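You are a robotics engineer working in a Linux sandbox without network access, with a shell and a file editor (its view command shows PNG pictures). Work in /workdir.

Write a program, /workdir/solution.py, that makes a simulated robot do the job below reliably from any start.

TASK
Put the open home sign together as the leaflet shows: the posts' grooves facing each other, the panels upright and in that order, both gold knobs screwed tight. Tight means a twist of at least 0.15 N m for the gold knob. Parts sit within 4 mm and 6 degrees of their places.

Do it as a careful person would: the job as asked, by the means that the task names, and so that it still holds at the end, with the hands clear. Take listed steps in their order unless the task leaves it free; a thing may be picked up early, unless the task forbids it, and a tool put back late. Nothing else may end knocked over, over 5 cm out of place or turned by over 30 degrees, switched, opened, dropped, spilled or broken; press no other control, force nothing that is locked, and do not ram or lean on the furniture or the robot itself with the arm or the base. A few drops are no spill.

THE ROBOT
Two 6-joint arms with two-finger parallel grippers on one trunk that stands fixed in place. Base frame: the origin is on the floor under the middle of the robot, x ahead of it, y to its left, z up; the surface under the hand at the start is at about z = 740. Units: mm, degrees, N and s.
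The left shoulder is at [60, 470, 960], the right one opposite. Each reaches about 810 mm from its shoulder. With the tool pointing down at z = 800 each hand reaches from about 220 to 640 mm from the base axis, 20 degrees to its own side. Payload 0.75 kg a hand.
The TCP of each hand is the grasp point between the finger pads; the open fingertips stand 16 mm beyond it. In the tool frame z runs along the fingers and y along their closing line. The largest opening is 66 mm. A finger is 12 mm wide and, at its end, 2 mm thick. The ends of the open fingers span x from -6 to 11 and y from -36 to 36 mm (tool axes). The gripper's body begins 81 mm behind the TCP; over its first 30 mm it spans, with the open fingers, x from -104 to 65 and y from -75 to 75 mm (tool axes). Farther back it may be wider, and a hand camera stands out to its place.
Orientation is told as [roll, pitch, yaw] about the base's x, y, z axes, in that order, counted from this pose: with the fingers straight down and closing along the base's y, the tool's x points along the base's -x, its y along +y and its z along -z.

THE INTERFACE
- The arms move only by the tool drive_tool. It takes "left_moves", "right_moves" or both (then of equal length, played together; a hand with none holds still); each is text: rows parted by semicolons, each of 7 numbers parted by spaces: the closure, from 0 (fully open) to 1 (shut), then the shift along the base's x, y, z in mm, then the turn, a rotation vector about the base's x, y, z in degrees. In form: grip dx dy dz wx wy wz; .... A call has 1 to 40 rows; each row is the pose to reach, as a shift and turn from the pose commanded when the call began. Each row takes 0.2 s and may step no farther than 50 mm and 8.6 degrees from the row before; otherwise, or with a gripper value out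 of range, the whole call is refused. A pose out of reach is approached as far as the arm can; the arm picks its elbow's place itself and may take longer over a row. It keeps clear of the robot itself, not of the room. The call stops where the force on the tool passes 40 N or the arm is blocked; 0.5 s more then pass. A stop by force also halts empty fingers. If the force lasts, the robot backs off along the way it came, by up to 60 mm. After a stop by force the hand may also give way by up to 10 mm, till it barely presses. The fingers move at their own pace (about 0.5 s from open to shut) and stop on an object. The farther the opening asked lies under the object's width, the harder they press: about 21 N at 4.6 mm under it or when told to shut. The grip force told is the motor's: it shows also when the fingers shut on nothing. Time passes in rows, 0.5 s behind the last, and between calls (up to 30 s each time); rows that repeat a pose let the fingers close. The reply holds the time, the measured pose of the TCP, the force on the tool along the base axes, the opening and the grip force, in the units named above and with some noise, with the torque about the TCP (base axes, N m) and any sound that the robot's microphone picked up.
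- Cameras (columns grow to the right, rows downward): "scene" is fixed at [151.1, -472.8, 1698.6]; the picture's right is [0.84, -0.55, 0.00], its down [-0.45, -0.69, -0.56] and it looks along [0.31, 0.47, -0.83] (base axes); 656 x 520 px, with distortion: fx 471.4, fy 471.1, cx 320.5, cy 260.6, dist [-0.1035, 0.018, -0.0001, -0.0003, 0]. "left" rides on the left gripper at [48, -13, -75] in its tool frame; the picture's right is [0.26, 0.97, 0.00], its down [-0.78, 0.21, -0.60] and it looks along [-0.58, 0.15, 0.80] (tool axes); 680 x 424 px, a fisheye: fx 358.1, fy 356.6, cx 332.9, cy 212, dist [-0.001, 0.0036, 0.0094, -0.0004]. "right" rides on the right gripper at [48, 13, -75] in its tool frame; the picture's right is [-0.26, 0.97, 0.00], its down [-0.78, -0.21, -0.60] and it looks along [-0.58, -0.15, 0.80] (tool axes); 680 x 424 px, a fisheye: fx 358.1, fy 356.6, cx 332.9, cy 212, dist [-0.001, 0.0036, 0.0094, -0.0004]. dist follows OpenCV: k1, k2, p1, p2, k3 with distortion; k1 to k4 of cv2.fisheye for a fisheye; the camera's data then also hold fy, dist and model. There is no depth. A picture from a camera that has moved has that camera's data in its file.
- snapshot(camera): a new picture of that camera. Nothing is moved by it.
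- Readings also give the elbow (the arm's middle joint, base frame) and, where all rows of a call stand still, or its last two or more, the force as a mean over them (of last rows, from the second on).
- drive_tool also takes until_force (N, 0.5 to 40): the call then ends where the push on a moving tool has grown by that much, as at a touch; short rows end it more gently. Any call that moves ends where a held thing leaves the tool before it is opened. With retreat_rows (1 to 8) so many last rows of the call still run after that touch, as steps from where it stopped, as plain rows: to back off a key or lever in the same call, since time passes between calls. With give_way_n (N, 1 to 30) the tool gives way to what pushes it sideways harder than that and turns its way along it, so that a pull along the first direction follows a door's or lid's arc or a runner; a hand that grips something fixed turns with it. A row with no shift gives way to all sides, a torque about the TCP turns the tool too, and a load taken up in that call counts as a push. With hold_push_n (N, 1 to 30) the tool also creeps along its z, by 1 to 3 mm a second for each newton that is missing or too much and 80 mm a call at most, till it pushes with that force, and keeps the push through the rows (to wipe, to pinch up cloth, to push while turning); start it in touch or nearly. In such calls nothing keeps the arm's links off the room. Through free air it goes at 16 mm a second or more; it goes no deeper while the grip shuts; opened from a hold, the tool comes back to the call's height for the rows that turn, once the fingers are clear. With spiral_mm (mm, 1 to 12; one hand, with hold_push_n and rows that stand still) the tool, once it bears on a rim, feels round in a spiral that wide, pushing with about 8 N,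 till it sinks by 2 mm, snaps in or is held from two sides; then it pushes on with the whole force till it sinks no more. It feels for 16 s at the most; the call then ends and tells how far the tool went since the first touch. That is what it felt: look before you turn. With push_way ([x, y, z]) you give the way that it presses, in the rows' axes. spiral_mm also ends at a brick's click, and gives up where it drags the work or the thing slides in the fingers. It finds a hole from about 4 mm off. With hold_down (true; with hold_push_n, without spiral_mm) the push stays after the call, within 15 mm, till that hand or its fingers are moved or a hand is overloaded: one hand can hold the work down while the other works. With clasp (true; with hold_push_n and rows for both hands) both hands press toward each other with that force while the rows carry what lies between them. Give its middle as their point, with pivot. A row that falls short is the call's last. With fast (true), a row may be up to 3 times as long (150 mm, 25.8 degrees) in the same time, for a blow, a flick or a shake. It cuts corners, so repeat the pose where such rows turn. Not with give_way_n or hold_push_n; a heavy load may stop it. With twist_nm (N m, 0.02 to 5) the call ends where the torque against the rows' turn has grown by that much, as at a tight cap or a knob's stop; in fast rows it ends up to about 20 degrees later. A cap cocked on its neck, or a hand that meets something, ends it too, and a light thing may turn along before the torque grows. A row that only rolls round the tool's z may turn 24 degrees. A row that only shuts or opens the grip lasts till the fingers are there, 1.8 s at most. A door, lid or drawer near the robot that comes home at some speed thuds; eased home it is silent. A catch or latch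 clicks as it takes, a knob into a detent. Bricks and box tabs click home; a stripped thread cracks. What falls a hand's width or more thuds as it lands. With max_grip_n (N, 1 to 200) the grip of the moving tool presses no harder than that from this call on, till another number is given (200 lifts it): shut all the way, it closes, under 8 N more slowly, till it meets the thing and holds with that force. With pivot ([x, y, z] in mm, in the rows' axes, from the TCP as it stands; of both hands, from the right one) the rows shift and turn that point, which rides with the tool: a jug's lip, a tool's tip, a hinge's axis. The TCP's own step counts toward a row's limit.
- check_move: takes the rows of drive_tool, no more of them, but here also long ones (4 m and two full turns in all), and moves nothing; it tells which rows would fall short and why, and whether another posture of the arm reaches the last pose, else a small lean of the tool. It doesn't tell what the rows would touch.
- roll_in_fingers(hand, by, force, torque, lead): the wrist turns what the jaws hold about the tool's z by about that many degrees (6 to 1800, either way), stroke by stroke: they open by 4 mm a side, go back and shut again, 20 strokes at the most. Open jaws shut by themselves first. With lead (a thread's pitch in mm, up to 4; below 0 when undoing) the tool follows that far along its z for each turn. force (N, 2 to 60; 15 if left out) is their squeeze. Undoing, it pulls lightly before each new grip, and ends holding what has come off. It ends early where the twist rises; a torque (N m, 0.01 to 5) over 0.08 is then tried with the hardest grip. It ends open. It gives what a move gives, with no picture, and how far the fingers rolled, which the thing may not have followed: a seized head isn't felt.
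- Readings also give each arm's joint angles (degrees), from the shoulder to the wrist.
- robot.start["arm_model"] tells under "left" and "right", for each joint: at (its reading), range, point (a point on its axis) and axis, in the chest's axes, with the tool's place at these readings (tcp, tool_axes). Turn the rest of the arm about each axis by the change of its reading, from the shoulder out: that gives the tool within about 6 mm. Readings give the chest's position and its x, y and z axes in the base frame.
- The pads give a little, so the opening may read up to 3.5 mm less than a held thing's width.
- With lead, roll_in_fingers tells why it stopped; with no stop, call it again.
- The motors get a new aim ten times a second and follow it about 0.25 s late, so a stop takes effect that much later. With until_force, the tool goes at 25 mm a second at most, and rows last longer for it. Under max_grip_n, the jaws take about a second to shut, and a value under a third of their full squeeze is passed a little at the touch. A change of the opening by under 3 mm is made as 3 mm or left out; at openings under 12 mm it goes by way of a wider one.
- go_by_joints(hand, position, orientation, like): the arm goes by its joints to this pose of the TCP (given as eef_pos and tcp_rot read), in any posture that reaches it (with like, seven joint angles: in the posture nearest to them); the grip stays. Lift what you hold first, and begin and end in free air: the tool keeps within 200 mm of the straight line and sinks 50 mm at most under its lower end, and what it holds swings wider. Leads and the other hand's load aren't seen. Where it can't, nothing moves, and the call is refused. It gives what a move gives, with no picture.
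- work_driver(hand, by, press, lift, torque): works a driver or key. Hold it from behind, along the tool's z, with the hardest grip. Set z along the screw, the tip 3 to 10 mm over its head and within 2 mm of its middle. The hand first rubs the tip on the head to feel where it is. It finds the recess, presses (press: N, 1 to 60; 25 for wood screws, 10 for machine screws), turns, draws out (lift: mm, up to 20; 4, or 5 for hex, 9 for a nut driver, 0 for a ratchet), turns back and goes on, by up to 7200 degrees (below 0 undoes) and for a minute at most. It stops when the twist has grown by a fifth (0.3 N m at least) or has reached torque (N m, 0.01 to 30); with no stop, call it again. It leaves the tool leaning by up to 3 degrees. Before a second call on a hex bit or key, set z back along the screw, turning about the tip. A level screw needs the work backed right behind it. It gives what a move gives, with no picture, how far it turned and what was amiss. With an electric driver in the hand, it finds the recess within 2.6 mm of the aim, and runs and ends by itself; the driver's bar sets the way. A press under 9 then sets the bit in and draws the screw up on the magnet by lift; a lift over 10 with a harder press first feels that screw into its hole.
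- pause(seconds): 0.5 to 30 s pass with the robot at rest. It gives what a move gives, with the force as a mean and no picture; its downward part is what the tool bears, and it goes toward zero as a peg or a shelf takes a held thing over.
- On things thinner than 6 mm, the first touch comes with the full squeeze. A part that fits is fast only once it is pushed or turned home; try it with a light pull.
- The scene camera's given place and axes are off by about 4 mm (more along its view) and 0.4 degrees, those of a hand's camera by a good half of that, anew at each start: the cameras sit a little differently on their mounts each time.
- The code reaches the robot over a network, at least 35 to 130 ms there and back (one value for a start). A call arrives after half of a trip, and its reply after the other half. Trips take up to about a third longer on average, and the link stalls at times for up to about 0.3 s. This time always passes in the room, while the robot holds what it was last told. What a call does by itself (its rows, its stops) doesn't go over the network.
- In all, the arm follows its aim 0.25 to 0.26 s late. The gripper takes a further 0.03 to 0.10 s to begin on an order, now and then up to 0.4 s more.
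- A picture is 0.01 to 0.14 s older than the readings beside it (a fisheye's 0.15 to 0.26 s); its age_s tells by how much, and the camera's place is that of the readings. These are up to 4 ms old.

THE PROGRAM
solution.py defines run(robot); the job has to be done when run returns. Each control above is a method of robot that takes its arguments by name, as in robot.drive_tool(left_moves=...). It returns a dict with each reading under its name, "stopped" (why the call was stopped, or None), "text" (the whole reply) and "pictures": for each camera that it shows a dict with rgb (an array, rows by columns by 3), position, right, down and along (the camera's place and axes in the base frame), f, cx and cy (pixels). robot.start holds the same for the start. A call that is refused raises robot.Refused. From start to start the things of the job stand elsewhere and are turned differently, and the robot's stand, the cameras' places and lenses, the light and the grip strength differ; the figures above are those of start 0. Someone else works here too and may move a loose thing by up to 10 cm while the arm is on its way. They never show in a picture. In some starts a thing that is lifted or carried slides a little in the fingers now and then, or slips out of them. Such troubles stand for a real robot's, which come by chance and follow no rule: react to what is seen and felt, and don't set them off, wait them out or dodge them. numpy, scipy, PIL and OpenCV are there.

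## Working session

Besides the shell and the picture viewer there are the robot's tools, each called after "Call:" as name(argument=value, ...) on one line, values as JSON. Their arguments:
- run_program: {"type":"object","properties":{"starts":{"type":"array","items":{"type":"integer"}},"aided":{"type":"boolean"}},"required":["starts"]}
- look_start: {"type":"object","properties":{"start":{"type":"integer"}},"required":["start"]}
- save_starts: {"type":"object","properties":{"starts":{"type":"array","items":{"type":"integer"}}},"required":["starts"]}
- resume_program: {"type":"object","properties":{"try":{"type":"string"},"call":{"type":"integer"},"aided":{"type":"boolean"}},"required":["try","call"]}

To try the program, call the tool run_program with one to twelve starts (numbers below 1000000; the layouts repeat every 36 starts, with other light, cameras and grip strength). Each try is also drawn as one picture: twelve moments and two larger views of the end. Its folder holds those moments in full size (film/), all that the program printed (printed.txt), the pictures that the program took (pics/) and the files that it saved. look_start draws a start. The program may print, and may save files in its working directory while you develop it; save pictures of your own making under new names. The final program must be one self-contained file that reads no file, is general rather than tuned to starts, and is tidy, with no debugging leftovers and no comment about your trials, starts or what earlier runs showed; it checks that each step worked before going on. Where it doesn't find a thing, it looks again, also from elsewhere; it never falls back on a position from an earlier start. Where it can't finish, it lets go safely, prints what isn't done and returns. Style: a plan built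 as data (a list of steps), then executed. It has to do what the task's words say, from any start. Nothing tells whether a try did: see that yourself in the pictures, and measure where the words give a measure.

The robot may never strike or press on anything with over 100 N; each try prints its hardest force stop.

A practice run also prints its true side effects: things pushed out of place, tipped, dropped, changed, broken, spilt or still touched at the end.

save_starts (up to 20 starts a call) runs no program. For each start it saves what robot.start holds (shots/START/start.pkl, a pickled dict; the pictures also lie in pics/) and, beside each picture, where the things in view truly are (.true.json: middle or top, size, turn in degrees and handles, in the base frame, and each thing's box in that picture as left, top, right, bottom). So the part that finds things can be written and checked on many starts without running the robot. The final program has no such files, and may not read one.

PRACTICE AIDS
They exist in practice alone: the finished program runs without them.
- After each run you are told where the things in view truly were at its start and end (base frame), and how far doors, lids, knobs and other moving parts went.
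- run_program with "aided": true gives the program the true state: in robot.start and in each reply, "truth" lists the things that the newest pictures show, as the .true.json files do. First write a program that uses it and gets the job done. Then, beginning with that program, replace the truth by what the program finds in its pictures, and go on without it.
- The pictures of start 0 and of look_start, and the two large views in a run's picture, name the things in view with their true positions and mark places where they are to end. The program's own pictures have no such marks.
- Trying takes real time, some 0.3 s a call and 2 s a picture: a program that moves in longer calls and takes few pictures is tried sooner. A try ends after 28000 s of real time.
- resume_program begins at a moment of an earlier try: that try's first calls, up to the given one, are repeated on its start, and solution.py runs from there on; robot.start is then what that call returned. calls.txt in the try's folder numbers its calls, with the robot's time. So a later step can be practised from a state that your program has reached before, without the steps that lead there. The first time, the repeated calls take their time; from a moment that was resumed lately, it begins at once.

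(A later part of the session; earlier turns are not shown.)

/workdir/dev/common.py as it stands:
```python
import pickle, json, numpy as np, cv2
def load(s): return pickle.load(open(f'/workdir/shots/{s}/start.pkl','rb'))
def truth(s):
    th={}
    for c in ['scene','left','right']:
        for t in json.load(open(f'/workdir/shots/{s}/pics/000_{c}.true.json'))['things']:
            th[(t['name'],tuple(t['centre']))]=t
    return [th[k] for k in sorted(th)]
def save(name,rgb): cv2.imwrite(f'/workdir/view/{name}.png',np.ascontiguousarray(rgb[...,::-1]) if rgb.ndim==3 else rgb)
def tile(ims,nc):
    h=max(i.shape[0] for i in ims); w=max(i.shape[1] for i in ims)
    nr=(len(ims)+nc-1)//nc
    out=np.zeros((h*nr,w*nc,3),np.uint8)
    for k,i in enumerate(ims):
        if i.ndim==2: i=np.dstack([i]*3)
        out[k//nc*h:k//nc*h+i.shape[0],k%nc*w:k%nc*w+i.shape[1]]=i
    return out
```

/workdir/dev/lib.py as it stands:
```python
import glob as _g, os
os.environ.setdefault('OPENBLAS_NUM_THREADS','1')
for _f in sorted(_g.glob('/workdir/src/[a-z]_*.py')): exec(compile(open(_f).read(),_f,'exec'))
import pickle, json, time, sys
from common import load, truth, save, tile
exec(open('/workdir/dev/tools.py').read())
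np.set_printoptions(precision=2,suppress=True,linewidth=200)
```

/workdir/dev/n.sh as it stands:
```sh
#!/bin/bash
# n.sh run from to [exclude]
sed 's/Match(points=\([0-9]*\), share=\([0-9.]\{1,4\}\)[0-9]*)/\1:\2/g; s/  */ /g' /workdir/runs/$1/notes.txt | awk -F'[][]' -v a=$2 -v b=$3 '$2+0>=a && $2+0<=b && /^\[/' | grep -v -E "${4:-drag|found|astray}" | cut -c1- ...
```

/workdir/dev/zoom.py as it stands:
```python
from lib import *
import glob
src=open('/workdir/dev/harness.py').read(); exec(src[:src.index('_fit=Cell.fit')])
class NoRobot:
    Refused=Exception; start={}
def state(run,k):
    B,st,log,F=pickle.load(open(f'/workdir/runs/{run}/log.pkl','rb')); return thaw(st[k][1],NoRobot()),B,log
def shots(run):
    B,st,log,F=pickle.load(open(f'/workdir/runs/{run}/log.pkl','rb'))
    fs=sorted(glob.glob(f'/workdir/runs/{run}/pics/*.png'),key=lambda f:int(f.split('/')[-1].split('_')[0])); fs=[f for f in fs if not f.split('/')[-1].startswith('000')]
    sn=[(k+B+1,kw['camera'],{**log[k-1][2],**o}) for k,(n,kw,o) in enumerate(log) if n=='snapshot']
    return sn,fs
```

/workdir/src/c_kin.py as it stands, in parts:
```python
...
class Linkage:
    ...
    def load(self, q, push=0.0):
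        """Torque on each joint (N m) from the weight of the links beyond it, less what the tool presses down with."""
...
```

```bash
cd /workdir && dev/n.sh 023_start21 150 530 "drag|found|astray|^\[[0-9]*\] (left|right) " | head -120
```

```text
[150] view first post True 0.43
[153] view first post True 0.30
[157] aimed [[-0. 0. 1.3]] [ 0. -0. 0.]
[164] sunk [[ 0.3 0.5 -1.1]]
[172] placed first post 0.94 [ 0.1 -0.2 0.9 0. -0.3 -0.1]
[172] cpu 8 t 402
[172] STEP 4 stand the second post in the foot
[172] move second post 0.10 left arm True tilt 10.00 [ -6.1 0. 128. ] [375.1 70.6 745.8]
[182] gripped second post 19.20 1.49
[189] view second post True 0.50
[192] view second post True 0.29
[195] aimed [[-0.1 0.5 -0.1]] [ 0. -0. 0.]
[202] sunk [[ 0.7 -0.6 -0.7]]
[210] placed second post 1.19 [ 0.1 0.1 1.2 -0.4 0.6 0.2]
[210] cpu 5 t 481
[210] STEP 5 lay ready what the posts were in the way of
[210] cpu 1 t 481
[210] STEP 6 slide in the white panel
[210] move white panel 0.47 right arm True tilt 20.00 [14.3 0. 31.3] [353.8 -27.1 763.9]
[225] gripped white panel 4.00 0.91
[232] view white panel True 0.85
[235] view white panel True 0.65
[238] view white panel True 0.58
[241] view white panel True 0.45
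[246] aimed [[ 0. -0.3 0.2] [-0. -0.3 0.4]] [ 0. -0. 0.]
[251] sunk [[ 0.4 0.4 0.3] [-0.2 0.6 0.2]]
[256] sunk [[ 0. -1.6 -0.9] [ 0.1 -1.6 -1.9]]
[272] placed white panel 0.84 [ 0. 0.1 0.8 0.3 0. -0.1]
[272] cpu 8 t 613
[272] STEP 7 slide in the blue panel
[272] move blue panel 0.10 right arm True tilt 10.00 [ 3.7 0. 66.8] [353.8 -26.9 795.9]
[276] jolted blue panel 99:0.76 132:0.96 [-0.1 0.1 0.2 0.1 0.3 0. ]
[287] gripped blue panel 4.00 0.57
[294] view blue panel True 0.84
[297] view blue panel False 0.57
[300] view blue panel True 0.68
[303] view blue panel False 0.47
[307] aimed [[ 0.2 -0. 1.5] [ 0.3 -0. 1.7]] [ 0. -0. 0.]
[312] sunk [[0.1 0.5 0.7] [0.3 0.5 0.3]]
[317] sunk [[ 0.4 -0.7 -2.3] [ 0.9 -0.8 -0.6]]
[331] placed blue panel 1.20 [ 0. 1.5 0.9 0.5 0.2 -0.1]
[331] cpu 8 t 739
[331] STEP 8 slide in the red panel
[331] move red panel 0.06 right arm True tilt 0.00 [-5. 0. 34.] [353.9 -26.8 863.9]
[341] gripped red panel 4.00 0.28
[349] view red panel True 0.98
[352] view red panel True 0.69
[355] view red panel True 0.67
[358] view red panel True 0.64
[361] jolted stand 45:0.8 44:0.97 [-3. -2.2 0. 0. -0. 0.6]
[361] view red panel True 0.56
[364] aimed [[ 0.1 0.6 0.7] [-0. 0.6 1.2]] [ 0. -0. 0.]
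[369] sunk [[ 0.7 -0.2 -1.7] [ 0.4 -0.2 -0.4]]
[374] sunk [[-0.4 -0.9 0.2] [ 0.4 -1.1 -0.7]]
[389] placed red panel 1.58 [-0. 0.4 1.6 0.5 0.1 -0.3]
[389] cpu 8 t 855
[389] STEP 9 lay the rail on the posts
[389] move rail 0.40 left arm True tilt 20.00 [ 7.1 0. 16.4] [354.1 -26.7 900.9]
[401] gripped rail 25.10 0.36
[404] jolted block 59:0.54 57:1.0 [ 0.1 -0.7 -0. 0. -0. -0.7]
[409] jolted stand 42:0.64 39:0.92 [ 3.6 1.4 -0. 0. 0. -0.5]
[409] view rail True 0.76
[412] view rail True 0.45
[415] view rail True 0.42
[422] aimed [[-0.7 0.2 -0.5] [-0.3 0.1 -0.4]] [ 0. -0. 0.]
[424] stuck -7.70 [ 0.5 -2.7 5.8 -0.9 -0.4 0.1]
[425] CAUGHT rail
[429] view rail True 0.89
[432] view rail True 0.49
[435] view rail True 0.40
[438] aimed [[ 0.3 -0. -1.5] [-0. 0. -1.2]] [-0. -0. 0.]
[440] stuck -7.34 [ 0.7 -3.5 6. -1.2 -0.2 0.3]
[441] CAUGHT rail
[445] view rail True 0.73
[448] view rail True 0.56
[451] view rail True 0.52
[454] view rail True 0.39
[463] aimed [[0.7 0.4 0.4] [0.3 0.5 0. ]] [0.1 0.7 0. ]
[465] stuck -7.96 [ 0.8 -2.2 5.3 -0.9 -0.4 -0.2]
[466] CAUGHT rail
[470] view rail True 0.96
[473] view rail True 0.58
[476] view rail True 0.44
[481] aimed [[ 0.1 -0.3 -0.3] [-0.2 -0.3 -0. ]] [ 0.4 -0.6 0. ]
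[483] stuck -7.83 [ 0.6 -2.1 5.4 -0.8 -0.3 -0.1]
[484] CAUGHT rail
[488] view rail True 0.81
[491] view rail True 0.57
[494] view rail True 0.51
[497] view rail True 0.47
[503] aimed [[-1.3 0.1 -0.4] [-0.6 -0.1 -0.5]] [-0.7 0.1 0. ]
[505] stuck -7.68 [ 0.8 -2.5 5.5 -0.9 -0.4 -0. ]
[506] CAUGHT rail
[510] view rail True 0.81
[513] view rail True 0.52
[516] view rail True 0.51
[519] view rail True 0.47
[523] aimed [[0.2 0.3 0.7] [0.6 0.2 0.3]] [0.6 0.4 0. ]
[525] stuck -8.06 [ 1. -2.2 5.1 -0.7 -0.4 -0.1]
[526] CAUGHT rail
[527] TROUBLE the rail doesn't go into its place
```

```bash
cd /workdir && cat dev/tr.py dev/crop.py; sed -n 1,140p src/i_plan.py
```

```text
from lib import *
import sys
run=sys.argv[1]; B,st,log,F=pickle.load(open(f'/workdir/runs/{run}/log.pkl','rb'))
lo,hi=int(sys.argv[2]),int(sys.argv[3]); pat=sys.argv[4].split(',')
for k,(n,kw,o) in enumerate(log):
    k+=B+1
    if lo<=k<=hi and o.get('truth') and n=='snapshot':
        print(k,n,kw.get('camera'),[(t['name'].split()[-1][:4] if 'panel' not in t['name'] else t['name'][:4],t['centre'],t['yaw'],t.get('foot_top_z')) for t in o['truth'] if any(p in t['name'] for p in pat)])
# crop.py RUN zoom half x,y,z calls...   raw picture | overlay, around a point
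from zoom import *
run=sys.argv[1]; z=int(sys.argv[2]); h=int(sys.argv[3]); P=np.array(sys.argv[4].split(','),float)
sn,fs=shots(run); ims=[]
cell,B,log=state(run,'end')
for n in map(int,sys.argv[5:]):
    k=[s[0] for s in sn].index(n); cam=sn[k][1]; im=cv2.imread(fs[k])[...,::-1]
    c=cell.scene if cam=='scene' else cell.arms[cam].camera
    if cam!='scene': cell.arms[cam].q=cell.arms[cam].link.joints(pose_from_reading(sn[k][2],cam))
    u,v=c.project(P).astype(int); u=np.clip(u,h,im.shape[1]-h); v=np.clip(v,h,im.shape[0]-h)
    raw=(255*(im[v-h:v+h,u-h:u+h]/255.)**.7).astype(np.uint8)
    ov=cv2.imread(glob.glob(f'/workdir/runs/{run}/o{n:03d}_*.jpg')[0])[...,::-1][2*(v-h):2*(v+h),2*(u-h):2*(u+h)]
    a=cv2.resize(raw,None,fx=z,fy=z,interpolation=cv2.INTER_CUBIC); cv2.putText(a,str(n),(3,16),0,.6,(255,255,0),2)
    ims.append(np.vstack([a,cv2.resize(ov,None,fx=z/2,fy=z/2,interpolation=cv2.INTER_CUBIC)]))
save('s',tile(ims,max(1,1500//(2*h*z))))
# ---------------------------------------------------------------- choosing grasps

Move = namedtuple("Move", "cost arm grasp goal final")
Handling = namedtuple("Handling", "width opening")

# Width between the fingers, and their opening on the way in and out.
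HANDLING = {"post": Handling(POST_WIDTH, 46.0), "rail": Handling(RAIL_SIZE[1], 52.0),
            "knob": Handling(2 * KNOB_RADIUS, 50.0), **{name: Handling(PANEL_THICKNESS, 30.0) for name in PANELS}}
POST_TOP = SOCKET_FLOOR + POST_HEIGHT
SEAT_HEIGHTS = {"post": SOCKET_FLOOR, "white panel": 24.0, "blue panel": 56.0, "red panel": 124.0,
                "rail": POST_TOP, "knob": POST_TOP + RAIL_SIZE[2]}
SEATED = spread((0.4, 0.4, 0.2), (0.25, 0.25, 0.8))
RELAY_COST = {"post": 4.0, "knob": 2.0, "rail": 4.0}
KNOB_GRIP_HEIGHT = 10.5
SIGN = slab(*RAIL_SIZE[:2], POST_TOP + RAIL_SIZE[2] + KNOB_HEIGHT, WHITE)


def mouth_height(kind, holder):
    """The z at which a part's underside meets what it goes into, or the table."""
    if holder and holder.kind == "foot" and kind != "post":
        return TABLE_Z + SOCKET_FLOOR + (POST_HEIGHT if kind in PANELS else STUD_TOP)
    return TABLE_Z + (holder.hull.points[:, 2].max() if holder else 0)


def clear_height(kind, holder):
    """The z at which a part's underside is safely over its holder."""
    among_studs = holder and holder.kind == "foot" and kind in PANELS
    return mouth_height(kind, holder) + (28 if among_studs else 14 if holder else 25)


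def seat(kind, end=0, quarters=0):
    """A part's pose in the foot's frame; end is -1 or 1 for the posts and knobs, whose x then points inward."""
    return flat(end * SOCKET_X, 0, SEAT_HEIGHTS[kind], (quarters + 2 * (end > 0)) * np.pi / 2)


def hand_skin(opening):
    return np.vstack([ARM_SKINS[2]] + [FINGER_SKINS[sign] + (0, sign * opening / 2, 0) for sign in (1, -1)])


def shortfall(kind, grasp):
    """How far above its seat a panel has to be let go so that the hand stays off the posts."""
    points = carry(seat(kind) @ grasp, hand_skin(HANDLING[kind].opening))
    near = points[(np.abs(np.abs(points[:, 0]) - SOCKET_X) < POST_WIDTH / 2 + 9) & (np.abs(points[:, 1]) < 19)]
    return max(0.0, SOCKET_FLOOR + STUD_TOP + 7 - near[:, 2].min()) if len(near) else 0.0


def grasp_choices(kind):
    """Tool poses in a part's frame, and what each costs."""
    tilts, offsets, yaws, pad = (-30, -20, -10, 0, 10, 20, 30, 40), (0,), (0, 180), PAD
    if kind == "post":
        height, yaws = 122.0, (0, 90, 180, 270)
    elif kind == "knob":
        height, yaws, tilts, pad = KNOB_GRIP_HEIGHT, range(0, 360, 20), (0, 15, 30, 40, 46, 52), PAD * UP
    elif kind == "rail":
        height, offsets = 10.0, (-50, -30, -15, 0, 15, 30, 50)
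    else:
        height, offsets = PANELS[kind][1] - 9.0, (-40, -25, -12, 0, 12, 25, 40)
    poses, costs = [], []
    for tilt, offset, yaw in itertools.product(tilts, offsets, yaws):
        pose = frame((offset, 0, height), about_z(yaw * DEG) @ about_y(-tilt * DEG) @ TOOL_DOWN) @ frame(-(PAD if tilt else pad))
        poses.append(raised(pose, max(0, 1.5 - carry(pose, FINGER_ENDS)[:, 2].min())))
        cost = 0.4 * (tilt / 20) ** 2 + (offset / (20 if kind == "rail" else 45)) ** 2 + 0.4 * (kind == "post" and yaw % 180 != 0)
        costs.append(cost + (0.04 * shortfall(kind, poses[-1]) if kind in PANELS else 0))
    return np.array(poses), np.array(costs)


GRASPS = {kind: grasp_choices(kind) for kind in HANDLING}


def strain(arm, tools, rise, spare):
    """Cost of working at these tool poses and at rise mm above them; infinite out of reach."""
    cost = 0
    for poses in (tools, raised(tools, rise)):
        span = arm.link.span(arm.unbent(poses))
        left = arm.STRETCH - span
        left[left > spare] = arm.spare(poses[left > spare])
        effort = np.square(np.maximum(span - 555, 0) / 40) + np.square(np.maximum(14 - left, 0) / 9)
        cost = np.maximum(cost, np.where(left > spare, effort, np.inf))
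    return cost


def holds(cell, kind, poses, rise, spare=0.0):
    """Cost of holding a part at these poses: the two last axes are for the arm and the grasp."""
    tools = poses[..., None, :, :] @ GRASPS[kind][0]
    return np.stack([strain(arm, tools, rise, spare) for arm in cell.arms.values()], -2) + GRASPS[kind][1] / 2


def room_at(cell, arm, thing, holder, gone=()):
    """The room for a hand that takes the thing from this holder, or puts it there."""
    near = cell.family(holder) if holder is cell["foot"] and thing.kind != "post" else [holder]
    return Room(arm, (thing, *near, *gone, arm.other, "table"), HANDLING[thing.kind].opening, loaded=False)


def crowding(room, tool):
    clearance = room.clearance(room.arm.joints(tool), 20)
    low = carry(tool, ARM_SKINS[2])[:, 2].min() - TABLE_Z
    return np.inf if min(clearance, low) < 4 else (20 - clearance) / 10


def takes(cell, thing, gone=()):
    """Cost of taking the thing from where it is, for each arm and grasp, once some others are gone."""
    pose = thing.pose
    cost = holds(cell, thing.kind, pose, clear_height(thing.kind, thing.parent) - pose[2, 3], -3.0)
    for arm, costs in zip(cell.arms.values(), cost):
        room = room_at(cell, arm, thing, thing.parent, gone)
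        for k in np.flatnonzero(np.isfinite(costs)):
            costs[k] += crowding(room, pose @ GRASPS[thing.kind][0][k])
    return cost


def puts(cell, kind, poses, spare=0.0):
    """Cost of fitting a part at these seats; a knob needs the tool upright."""
    cost = holds(cell, kind, poses, clear_height(kind, cell["foot"]) - TABLE_Z - SEAT_HEIGHTS[kind], spare)
    return np.where(GRASPS[kind][0][:, 2, 2] < -0.999, cost, np.inf) if kind == "knob" else cost


def least(cost):
    return cost.min((-2, -1))


class Errand:
    """The ways of bringing a part to one of its seats: at once, or by way of stops where it is taken anew."""

    def __init__(self, cell, thing, seats, course=()):
        self.cell, self.thing = cell, thing
        station = poses_of(course[-1]) if len(course) else cell["foot"].pose
        self.goals, self.stops = station @ np.array(seats), rests(cell, thing, course)
        self.take, self.put = takes(cell, thing), puts(cell, thing.kind, self.goals)
        stop = holds(cell, thing.kind, self.stops, 32.0, 9.0) + cramped(cell, thing, self.stops, station)
        onward = self.put.min(0)
        for _ in range(3):
            self.via = stop + least(stop + onward)[:, None, None] + RELAY_COST.get(thing.kind, 0)
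            onward = np.minimum(onward, self.via.min(0, initial=np.inf))
        self.direct = least(self.take + self.put.min(0) + cramped(cell, thing, thing.pose[None], station)[0])
        self.relayed = least(self.take + self.via.min(0, initial=np.inf))
        self.cost = min(self.direct, self.relayed)

    def first_move(self, direct=True):
        cell, thing, poses = self.cell, self.thing, np.vstack([self.goals, self.stops])
        cost = self.take + np.vstack([self.put + (0 if direct else np.inf), self.via])
```

```bash
cd /workdir/dev && python tr.py 023_start21 150 430 post,panel,foot,base,rail | cut -c1-420 | awk 'NR%3==0' | head -24; python - <<'E'
from lib import *
B,st,log,F=pickle.load(open('/workdir/runs/023_start21/log.pkl','rb'))
for k in (388,412):
    for j in range(k,0,-1):
        if log[j][2].get('truth'):
            print(j,log[j][2]['truth']);break
E
```

```text
164 snapshot left [('foot', [350.0, -29.0, 752.0], -102.0, [740.0, 764.0]), ('post', [329.0, -126.0, 834.0], 78.0, [747.0, 922.0]), ('post', [541.0, 197.0, 833.0], -62.0, [746.0, 921.0]), ('whit', [436.0, -452.0, 764.0], -64.0, [748.0, 780.0]), ('blue', [544.0, -399.0, 782.0], -64.0, [748.0, 816.0]), ('red ', [490.0, -425.0, 766.0], -64.0, [748.0, 784.0]), ('rail', [487.0, 334.0, 746.0], 12.0, [740.0, 752.0]), ('bloc
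185 snapshot left [('foot', [350.0, -29.0, 752.0], -102.0, [740.0, 764.0]), ('post', [329.0, -126.0, 833.0], 78.0, [746.0, 921.0]), ('post', [541.0, 198.0, 868.0], -62.0, [780.0, 956.0]), ('whit', [436.0, -452.0, 764.0], -64.0, [748.0, 780.0]), ('blue', [544.0, -399.0, 782.0], -64.0, [748.0, 816.0]), ('red ', [490.0, -425.0, 766.0], -64.0, [748.0, 784.0]), ('rail', [487.0, 334.0, 746.0], 12.0, [740.0, 752.0]), ('bloc
202 snapshot right [('foot', [350.0, -29.0, 752.0], -102.0, [740.0, 764.0]), ('post', [329.0, -126.0, 833.0], 78.0, [746.0, 921.0]), ('post', [372.0, 68.0, 835.0], -103.0, [747.0, 922.0]), ('whit', [436.0, -452.0, 764.0], -64.0, [748.0, 780.0]), ('blue', [544.0, -399.0, 782.0], -64.0, [748.0, 816.0]), ('red ', [490.0, -425.0, 766.0], -64.0, [748.0, 784.0]), ('rail', [487.0, 334.0, 746.0], 12.0, [740.0, 752.0]), ('blo
218 snapshot right [('foot', [350.0, -29.0, 752.0], -102.0, [740.0, 764.0]), ('post', [329.0, -126.0, 833.0], 78.0, [746.0, 921.0]), ('post', [372.0, 68.0, 833.0], -103.0, [746.0, 921.0]), ('whit', [436.0, -452.0, 764.0], -64.0, [748.0, 780.0]), ('blue', [544.0, -399.0, 782.0], -64.0, [748.0, 816.0]), ('red ', [490.0, -425.0, 766.0], -64.0, [748.0, 784.0]), ('rail', [487.0, 334.0, 746.0], 12.0, [740.0, 752.0]), ('pan
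235 snapshot left [('foot', [350.0, -29.0, 752.0], -102.0, [740.0, 764.0]), ('post', [329.0, -126.0, 833.0], 78.0, [746.0, 921.0]), ('post', [372.0, 68.0, 833.0], -103.0, [746.0, 921.0]), ('whit', [350.0, -29.0, 946.0], 78.0, [929.0, 962.0]), ('blue', [544.0, -399.0, 782.0], -64.0, [748.0, 816.0]), ('red ', [490.0, -425.0, 766.0], -64.0, [748.0, 784.0]), ('rail', [487.0, 334.0, 746.0], 12.0, [740.0, 752.0]), ('bloc',
251 snapshot left [('foot', [350.0, -29.0, 752.0], -102.0, [740.0, 764.0]), ('post', [329.0, -126.0, 833.0], 78.0, [746.0, 921.0]), ('post', [372.0, 68.0, 833.0], -103.0, [746.0, 921.0]), ('whit', [351.0, -28.0, 917.0], 78.0, [894.0, 939.0]), ('blue', [544.0, -399.0, 782.0], -64.0, [748.0, 816.0]), ('red ', [490.0, -425.0, 766.0], -64.0, [748.0, 784.0]), ('rail', [487.0, 334.0, 746.0], 12.0, [740.0, 752.0]), ('bloc',
276 snapshot right [('foot', [350.0, -29.0, 752.0], -102.0, [740.0, 764.0]), ('post', [329.0, -126.0, 833.0], 77.0, [746.0, 921.0]), ('post', [372.0, 69.0, 833.0], -102.0, [746.0, 921.0]), ('whit', [351.0, -28.0, 780.0], 78.0, [764.0, 796.0]), ('blue', [544.0, -399.0, 782.0], -64.0, [748.0, 816.0]), ('red ', [490.0, -425.0, 766.0], -64.0, [748.0, 784.0]), ('rail', [487.0, 334.0, 746.0], 12.0, [740.0, 752.0]), ('pane'
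294 snapshot left [('foot', [350.0, -29.0, 752.0], -102.0, [740.0, 764.0]), ('post', [329.0, -126.0, 833.0], 77.0, [746.0, 921.0]), ('post', [372.0, 69.0, 833.0], -102.0, [746.0, 921.0]), ('whit', [351.0, -28.0, 780.0], 78.0, [764.0, 796.0]), ('blue', [351.0, -29.0, 962.0], 78.0, [928.0, 996.0]), ('red ', [490.0, -425.0, 766.0], -64.0, [748.0, 784.0]), ('rail', [487.0, 334.0, 746.0], 12.0, [740.0, 752.0]), ('bloc', [
303 snapshot left [('foot', [350.0, -29.0, 752.0], -102.0, [740.0, 764.0]), ('post', [329.0, -126.0, 833.0], 77.0, [746.0, 921.0]), ('post', [372.0, 69.0, 833.0], -102.0, [746.0, 921.0]), ('whit', [351.0, -28.0, 780.0], 78.0, [764.0, 796.0]), ('blue', [352.0, -29.0, 963.0], 78.0, [929.0, 997.0]), ('red ', [490.0, -425.0, 766.0], -64.0, [748.0, 784.0]), ('rail', [487.0, 334.0, 746.0], 12.0, [740.0, 752.0]), ('bloc', [
331 snapshot left [('foot', [350.0, -29.0, 752.0], -102.0, [740.0, 764.0]), ('post', [329.0, -130.0, 834.0], 78.0, [746.0, 922.0]), ('post', [373.0, 73.0, 834.0], -102.0, [746.0, 922.0]), ('whit', [351.0, -29.0, 781.0], 78.0, [764.0, 797.0]), ('blue', [351.0, -31.0, 831.0], 77.0, [796.0, 865.0]), ('red ', [490.0, -425.0, 766.0], -64.0, [748.0, 784.0]), ('rail', [487.0, 334.0, 746.0], 12.0, [740.0, 752.0]), ('bloc', [
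349 snapshot left [('foot', [350.0, -29.0, 752.0], -102.0, [740.0, 764.0]), ('post', [329.0, -130.0, 834.0], 78.0, [746.0, 922.0]), ('post', [373.0, 73.0, 834.0], -102.0, [746.0, 922.0]), ('whit', [351.0, -29.0, 781.0], 78.0, [764.0, 797.0]), ('blue', [351.0, -31.0, 831.0], 77.0, [796.0, 865.0]), ('red ', [351.0, -29.0, 946.0], 77.0, [928.0, 964.0]), ('rail', [487.0, 334.0, 746.0], 12.0, [740.0, 752.0]), ('bloc', [50
358 snapshot left [('foot', [350.0, -29.0, 752.0], -102.0, [740.0, 764.0]), ('post', [329.0, -130.0, 834.0], 78.0, [746.0, 922.0]), ('post', [373.0, 73.0, 834.0], -102.0, [746.0, 922.0]), ('whit', [351.0, -29.0, 781.0], 78.0, [764.0, 797.0]), ('blue', [351.0, -31.0, 831.0], 77.0, [796.0, 865.0]), ('red ', [351.0, -29.0, 947.0], 77.0, [929.0, 965.0]), ('rail', [487.0, 334.0, 746.0], 12.0, [740.0, 752.0]), ('bloc', [50
374 snapshot left [('foot', [350.0, -29.0, 752.0], -102.0, [740.0, 764.0]), ('post', [328.0, -129.0, 834.0], 78.0, [746.0, 922.0]), ('post', [373.0, 73.0, 834.0], -102.0, [746.0, 922.0]), ('whit', [351.0, -29.0, 780.0], 77.0, [764.0, 797.0]), ('blue', [351.0, -31.0, 830.0], 77.0, [796.0, 865.0]), ('red ', [351.0, -31.0, 912.0], 77.0, [893.0, 931.0]), ('rail', [487.0, 334.0, 746.0], 12.0, [740.0, 752.0]), ('bloc', [50
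404 snapshot left [('foot', [350.0, -29.0, 752.0], -102.0, [740.0, 764.0]), ('post', [328.0, -129.0, 834.0], 78.0, [746.0, 921.0]), ('post', [373.0, 73.0, 834.0], -102.0, [746.0, 922.0]), ('whit', [351.0, -29.0, 780.0], 77.0, [764.0, 797.0]), ('blue', [351.0, -31.0, 830.0], 77.0, [796.0, 865.0]), ('red ', [352.0, -28.0, 882.0], 77.0, [864.0, 901.0]), ('rail', [485.0, 336.0, 770.0], 12.0, [763.0, 776.0]), ('bloc', [50
415 snapshot right [('foot', [350.0, -29.0, 752.0], -102.0, [740.0, 764.0]), ('post', [328.0, -129.0, 834.0], 78.0, [746.0, 921.0]), ('post', [373.0, 73.0, 834.0], -102.0, [746.0, 922.0]), ('whit', [351.0, -29.0, 780.0], 77.0, [764.0, 797.0]), ('blue', [351.0, -31.0, 830.0], 77.0, [796.0, 865.0]), ('red ', [352.0, -28.0, 882.0], 77.0, [864.0, 901.0]), ('rail', [354.0, -28.0, 941.0], -102.0, [935.0, 947.0]), ('bloc', 
388 [{'name': 'black sign foot', 'centre': [350.0, -29.0, 752.0], 'size': [270.0, 100.0, 24.0], 'yaw': -102.0, 'tilt': 0, 'foot_top_z': [740.0, 764.0]}, {'name': 'white grooved post', 'centre': [328.0, -129.0, 834.0], 'size': [20.0, 20.0, 175.0], 'yaw': 78.0, 'tilt': 2, 'foot_top_z': [746.0, 921.0]}, {'name': 'white grooved post', 'centre': [373.0, 73.0, 834.0], 'size': [20.0, 20.0, 175.0], 'yaw': -102.0, 'tilt': 3, 'foot_top_z': [746.0, 922.0]}, {'name': 'white times panel', 'centre': [351.0, -29.0, 780.0], 'size': [189.0, 5.0, 32.0], 'yaw': 77.0, 'tilt': 0, 'foot_top_z': [764.0, 797.0]}, {'name': 'blue sale panel', 'centre': [351.0, -31.0, 830.0], 'size': [189.0, 5.0, 68.0], 'yaw': 77.0, 'tilt': 0, 'foot_top_z': [796.0, 865.0]}, {'name': 'red open home panel', 'centre': [352.0, -28.0, 882.0], 'size': [189.0, 5.0, 36.0], 'yaw': 77.0, 'tilt': 0, 'foot_top_z': [864.0, 901.0]}, {'name': 'white top rail', 'centre': [487.0, 334.0, 746.0], 'size': [244.0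, 26.0, 12.0], 'yaw': 12.0, 'tilt': 0, 'foot_top_z': [740.0, 752.0]}, {'name': 'gold knob', 'centre': [309.0, 180.0, 754.0], 'size': [25.0, 25.0, 29.0], 'yaw': -139.0, 'tilt': 0, 'foot_top_z': [740.0, 769.0]}, {'name': 'gold knob', 'centre': [385.0, -250.0, 754.0], 'size': [25.0, 25.0, 29.0], 'yaw': 66.0, 'tilt': 0, 'foot_top_z': [740.0, 769.0]}, {'name': 'post block', 'centre': [505.0, 179.0, 754.0], 'size': [70.0, 160.0, 28.0], 'yaw': -62.0, 'tilt': 0, 'foot_top_z': [740.0, 768.0]}, {'name': 'sign leaflet', 'centre': [780.0, -13.0, 873.0], 'size': [420.0, 193.0, 265.0], 'yaw': -97.0, 'tilt': 0, 'foot_top_z': [740.0, 1005.0]}]
412 [{'name': 'black sign foot', 'centre': [350.0, -29.0, 752.0], 'size': [270.0, 100.0, 24.0], 'yaw': -102.0, 'tilt': 0, 'foot_top_z': [740.0, 764.0]}, {'name': 'white grooved post', 'centre': [328.0, -129.0, 834.0], 'size': [20.0, 20.0, 175.0], 'yaw': 78.0, 'tilt': 2, 'foot_top_z': [746.0, 921.0]}, {'name': 'white grooved post', 'centre': [373.0, 73.0, 834.0], 'size': [20.0, 20.0, 175.0], 'yaw': -102.0, 'tilt': 3, 'foot_top_z': [746.0, 922.0]}, {'name': 'white times panel', 'centre': [351.0, -29.0, 780.0], 'size': [189.0, 5.0, 32.0], 'yaw': 77.0, 'tilt': 0, 'foot_top_z': [764.0, 797.0]}, {'name': 'blue sale panel', 'centre': [351.0, -31.0, 830.0], 'size': [189.0, 5.0, 68.0], 'yaw': 77.0, 'tilt': 0, 'foot_top_z': [796.0, 865.0]}, {'name': 'red open home panel', 'centre': [352.0, -28.0, 882.0], 'size': [189.0, 5.0, 36.0], 'yaw': 77.0, 'tilt': 0, 'foot_top_z': [864.0, 901.0]}, {'name': 'white top rail', 'centre': [354.0, -28.0, 941.0], 'size': [244.0, 26.0, 12.0], 'yaw': -102.0, 'tilt': 0, 'foot_top_z': [935.0, 947.0]}, {'name': 'gold knob', 'centre': [309.0, 180.0, 754.0], 'size': [25.0, 25.0, 29.0], 'yaw': -139.0, 'tilt': 0, 'foot_top_z': [740.0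, 769.0]}, {'name': 'gold knob', 'centre': [385.0, -250.0, 754.0], 'size': [25.0, 25.0, 29.0], 'yaw': 66.0, 'tilt': 0, 'foot_top_z': [740.0, 769.0]}, {'name': 'post block', 'centre': [505.0, 179.0, 754.0], 'size': [70.0, 160.0, 28.0], 'yaw': -62.0, 'tilt': 0, 'foot_top_z': [740.0, 768.0]}, {'name': 'panel stand', 'centre': [490.0, -425.0, 749.0], 'size': [120.0, 170.0, 19.0], 'yaw': -64.0, 'tilt': 0, 'foot_top_z': [740.0, 759.0]}, {'name': 'sign leaflet', 'centre': [780.0, -13.0, 873.0], 'size': [420.0, 193.0, 265.0], 'yaw': -97.0, 'tilt': 0, 'foot_top_z': [740.0, 1005.0]}]
```

```bash
cd /workdir/dev && grep -n snapshot ../runs/023_start21/calls.txt | awk -F: '$1>380 && $1<450' | cut -c1-80; python crop.py 023_start21 2 150 352,-30,880 389 409 412 415
```

```text
389:389 855.3 s snapshot
393:393 869.0 s snapshot
404:404 888.1 s snapshot
409:409 910.9 s snapshot
412:412 918.8 s snapshot
415:415 923.0 s snapshot
429:429 951.1 s snapshot
432:432 959.2 s snapshot
435:435 967.7 s snapshot
445:445 985.6 s snapshot
448:448 992.1 s snapshot
```

View /workdir/view/s.png

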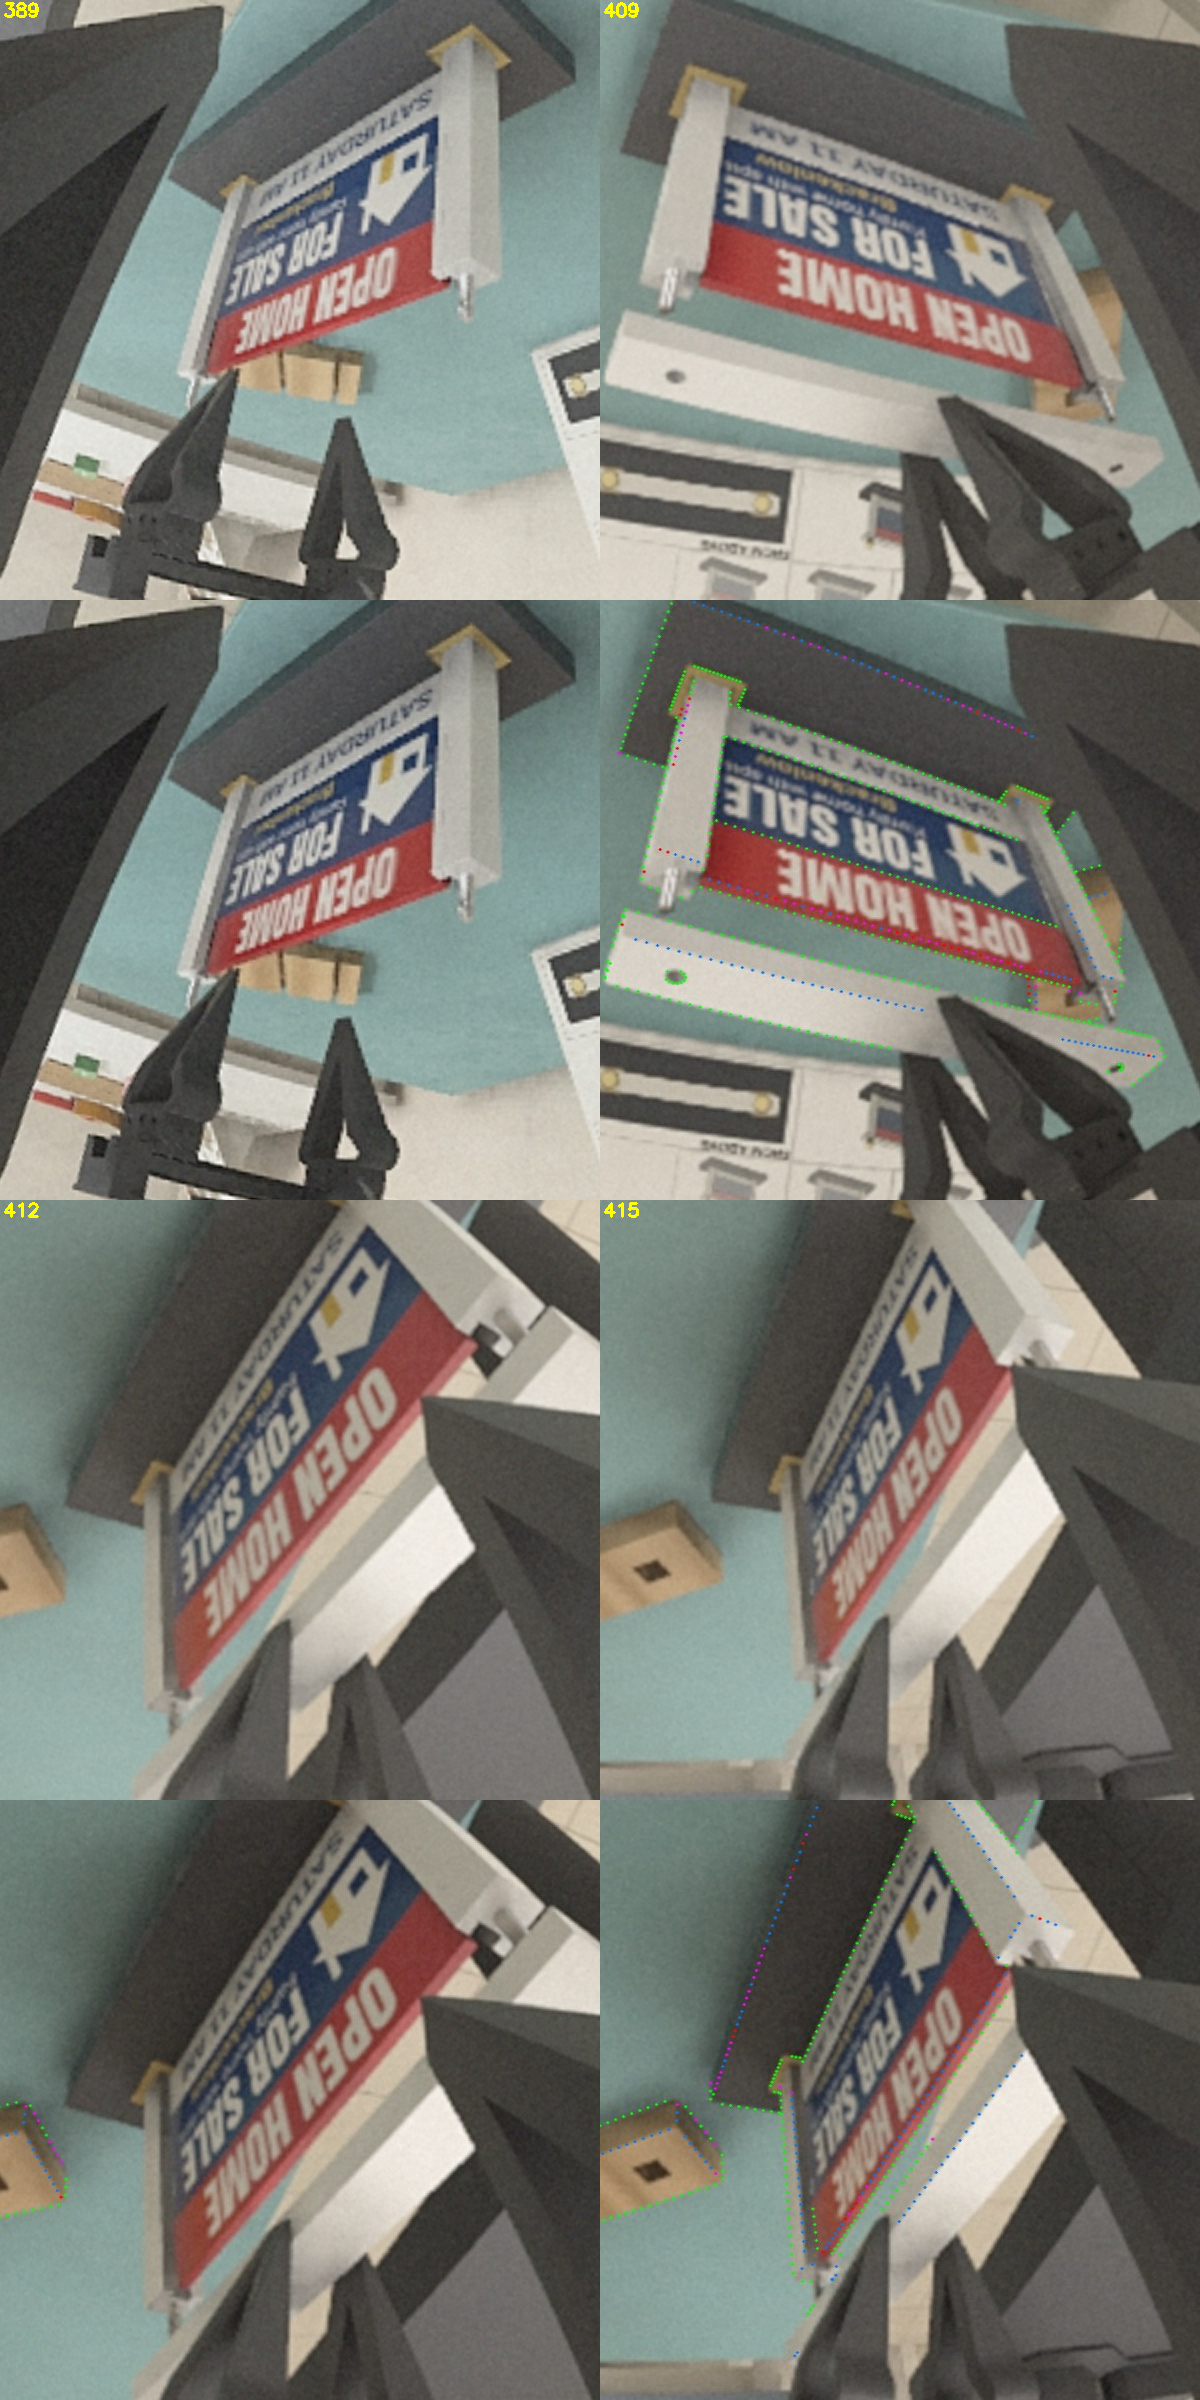

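```bash
cd /workdir/dev && cat calls.py; python calls.py 023_start21 316 330 right | cut -c1-220; echo; python calls.py 023_start21 255 270 right | cut -c1-220
```

```text
from lib import *
run=sys.argv[1]; B,st,log,F=pickle.load(open(f'/workdir/runs/{run}/log.pkl','rb'))
lo,hi,side=int(sys.argv[2]),int(sys.argv[3]),sys.argv[4]
np.set_printoptions(precision=1)
for k,(n,kw,o) in enumerate(log):
    k+=B+1
    if lo<=k<=hi and n!='snapshot':
        rows=kw.get(side+'_moves','').split(';'); last=np.array(rows[-1].split(),float)
        print(k,n[:5],len(rows),last,'pos',o[side+'_eef_pos'],'rot',o[side+'_tcp_rot'],'F',o.get(side+'_mean force',o[side+'_contact_force']),'w',o[side+'_gripper_width'],(o['stopped'] or '')[:150])
316 pause 1 [] pos [353.7, -34.7, 956.9] rot [1.1, -8.3, 76.0] F [-9.54, -14.27, -3.63] w 4.0 
318 drive 6 [ 1.   0.8  1.8 -4.5 -0.1 -0.1  0. ] pos [354.2, -34.1, 951.7] rot [1.3, -7.9, 76.0] F [-8.97, -13.36, -1.7] w 4.0 
319 drive 6 [ 1.   0.5  1.5 -4.1 -0.3  0.  -0. ] pos [354.7, -31.8, 947.0] rot [1.3, -7.8, 75.8] F [-10.23, -15.13, -3.72] w 4.0 
320 drive 9 [  1.   -0.5  -2.4 -22.5  -0.3   0.6  -0.2] pos [354.7, -32.2, 931.0] rot [1.2, -7.8, 75.7] F [1.78, 2.07, 4.95] w 4.0 
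321 drive 9 [  1.   -0.    0.1 -17.4   0.   -0.    0. ] pos [355.0, -32.2, 912.6] rot [1.2, -7.8, 75.6] F [1.7, 1.51, 4.92] w 4.0 
322 drive 9 [  1.   -1.    0.8 -17.4  -0.   -0.    0.2] pos [354.6, -32.5, 894.5] rot [1.1, -7.8, 75.6] F [1.71, 1.6, 4.59] w 4.0 
323 drive 9 [  1.    0.9  -0.5 -17.4  -0.   -0.   -0.1] pos [354.8, -32.6, 878.3] rot [1.1, -7.8, 75.8] F [1.6, 1.84, 4.69] w 4.0 
324 drive 9 [  1.   -1.    0.8 -17.4  -0.   -0.    0.2] pos [355.4, -33.8, 861.2] rot [1.2, -8.0, 75.9] F [2.25, 2.02, 7.66] w 4.0 
325 drive 2 [ 1.   3.9 -1.4 10.1  0.8 -0.7 -0.3] pos [355.1, -34.2, 861.1] rot [1.2, -7.8, 75.9] F [-1.2, -0.2, -2.8] w 4.0 
326 drive 3 [0.5 0.  0.  0.  0.  0.  0. ] pos [355.3, -34.3, 859.9] rot [1.1, -8.0, 75.9] F [7.27, 10.04, -1.18] w 30.1 
327 drive 13 [ 0.5 -1.5 -1.9 83.9 -0.  -0.1  0.1] pos [354.5, -35.3, 943.0] rot [1.1, -8.0, 76.2] F [6.9, 10.1, 0.4] w 30.1 
328 drive 3 [0. 0. 0. 0. 0. 0. 0.] pos [354.3, -35.6, 943.1] rot [1.1, -7.9, 76.2] F [-0.37, -0.49, -0.05] w 66.0 
329 drive 1 [] pos [354.4, -35.6, 943.2] rot [1.1, -8.0, 76.2] F [-0.8, -1.7, 0.1] w 66.0 
330 pause 1 [] pos [354.4, -35.6, 943.2] rot [1.1, -8.0, 76.2] F [-0.85, -1.27, -0.6] w 66.0 

255 pause 1 [] pos [355.5, -24.8, 921.7] rot [1.3, -18.5, 76.2] F [-7.07, -10.18, -1.76] w 4.0 
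257 drive 6 [ 1.  -0.4  0.8 -6.2  0.1  0.   0.1] pos [355.9, -23.3, 918.3] rot [1.2, -18.6, 76.2] F [-2.53, -3.73, 2.76] w 4.0 
258 drive 6 [ 1.   1.3  1.2 -4.1  0.2  0.  -0.1] pos [356.1, -21.9, 914.6] rot [1.4, -18.7, 76.1] F [-3.23, -4.53, 2.54] w 4.0 
259 drive 9 [  1.   -0.7  -1.8 -18.1  -0.3   0.1  -0.1] pos [356.7, -21.0, 898.7] rot [1.3, -19.0, 76.1] F [1.39, 1.88, 4.94] w 4.0 
260 drive 9 [  1.    0.1   0.1 -17.4   0.    0.   -0. ] pos [356.5, -21.2, 881.5] rot [1.3, -19.1, 76.2] F [1.62, 1.93, 4.93] w 4.0 
261 drive 9 [  1.    0.1   0.2 -17.4   0.    0.   -0. ] pos [356.6, -21.1, 864.8] rot [1.3, -19.1, 76.2] F [1.42, 2.22, 4.89] w 4.0 
262 drive 9 [  1.    0.1   0.2 -17.4   0.    0.   -0. ] pos [356.8, -20.8, 847.5] rot [1.3, -19.1, 76.2] F [1.31, 2.14, 4.76] w 4.0 
263 drive 9 [  1.    0.1   0.2 -17.4   0.    0.   -0. ] pos [357.2, -20.1, 829.1] rot [1.3, -19.1, 76.1] F [1.31, 1.62, 4.96] w 4.0 
264 drive 9 [  1.    0.1   0.2 -17.4   0.    0.   -0. ] pos [356.9, -20.1, 811.4] rot [1.3, -19.1, 76.1] F [1.31, 1.53, 4.73] w 4.0 
265 drive 9 [  1.    1.1  -0.5 -17.4   0.    0.   -0.1] pos [356.9, -20.8, 794.4] rot [1.4, -19.0, 76.1] F [0.89, 1.38, 5.79] w 4.0 
266 drive 2 [ 1.   1.6  3.7 10.2  0.8 -0.7  0.2] pos [356.9, -21.0, 794.2] rot [1.4, -18.9, 76.1] F [1.6, 1.8, -1.4] w 4.0 
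267 drive 3 [0.5 0.  0.  0.  0.  0.  0. ] pos [356.9, -20.9, 794.2] rot [1.4, -18.9, 76.1] F [0.4, 0.06, -0.18] w 30.1 
268 drive 18 [  0.5  -2.5  -2.8 150.   -0.2   0.    0.2] pos [356.6, -21.1, 942.8] rot [1.3, -18.7, 76.2] F [3.5, 4.5, -0.5] w 30.1 
269 drive 3 [0. 0. 0. 0. 0. 0. 0.] pos [356.6, -21.1, 942.8] rot [1.3, -18.7, 76.2] F [0.1, 0.1, 0.21] w 66.0 
270 drive 1 [] pos [356.6, -21.1, 942.9] rot [1.2, -18.7, 76.2] F [0.7, 0.4, 1.2] w 66.0 
```

```bash
cd /workdir/dev && python crop.py 023_start21 4 75 328,-129,850 331 349 352 355 358 361 >/dev/null; python - <<'E'
import cv2
im=cv2.imread('/workdir/view/s.png'); print(im.shape)
h=600
import numpy as np
rows=[im[r*1200:r*1200+600] for r in range(im.shape[0]//1200)]
cv2.imwrite('/workdir/view/s.png',cv2.resize(np.vstack(rows),None,fx=.8,fy=.8,interpolation=cv2.INTER_AREA))
E
```

```text
(3600, 1200, 3)
```

View /workdir/view/s.png

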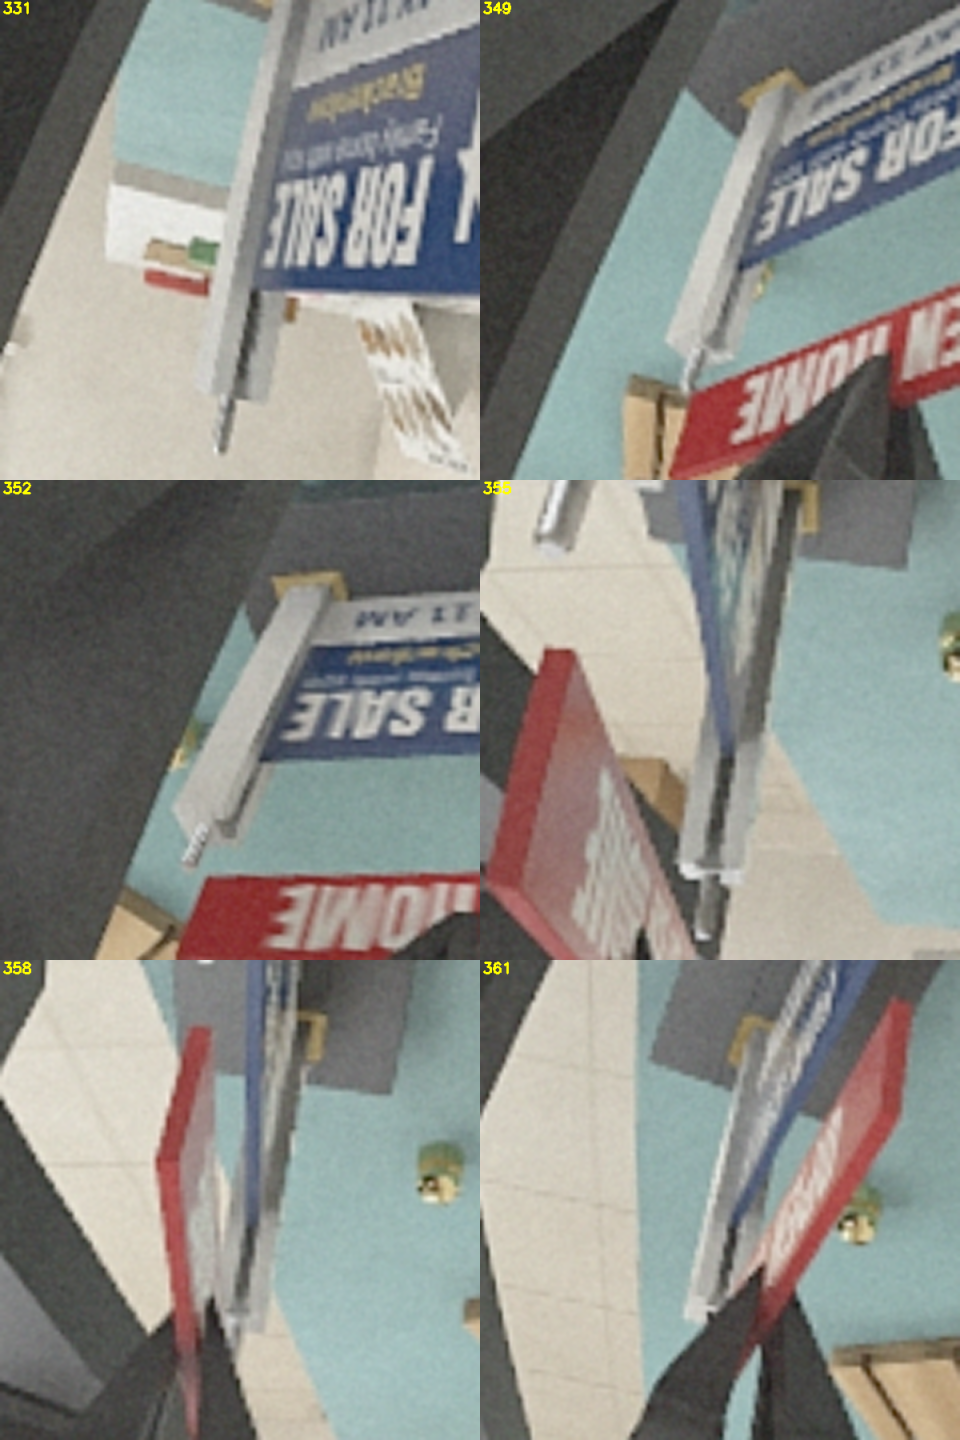

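```bash
cd /workdir/dev && python tr.py 023_start21 300 332 'grooved,blue' | cut -c1-300; python crop.py 023_start21 5 48 372,70,880 312 317 331 349 352 389 >/dev/null; python - <<'E'
import cv2
im=cv2.imread('/workdir/view/s.png'); print(im.shape)
import numpy as np
rows=[im[r*960:r*960+480] for r in range(im.shape[0]//960)]
cv2.imwrite('/workdir/view/s.png',np.vstack(rows))
E
```

```text
300 snapshot left [('post', [329.0, -126.0, 833.0], 77.0, [746.0, 921.0]), ('post', [372.0, 69.0, 833.0], -102.0, [746.0, 921.0]), ('blue', [352.0, -29.0, 963.0], 78.0, [929.0, 997.0])]
303 snapshot left [('post', [329.0, -126.0, 833.0], 77.0, [746.0, 921.0]), ('post', [372.0, 69.0, 833.0], -102.0, [746.0, 921.0]), ('blue', [352.0, -29.0, 963.0], 78.0, [929.0, 997.0])]
312 snapshot left [('post', [329.0, -126.0, 833.0], 77.0, [746.0, 921.0]), ('post', [372.0, 69.0, 833.0], -102.0, [746.0, 921.0]), ('blue', [351.0, -29.0, 935.0], 77.0, [895.0, 975.0])]
317 snapshot left [('post', [329.0, -128.0, 834.0], 77.0, [746.0, 921.0]), ('post', [372.0, 69.0, 834.0], -102.0, [746.0, 921.0]), ('blue', [350.0, -33.0, 926.0], 77.0, [892.0, 961.0])]
331 snapshot left [('post', [329.0, -130.0, 834.0], 78.0, [746.0, 922.0]), ('post', [373.0, 73.0, 834.0], -102.0, [746.0, 922.0]), ('blue', [351.0, -31.0, 831.0], 77.0, [796.0, 865.0])]
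(1920, 1440, 3)
```

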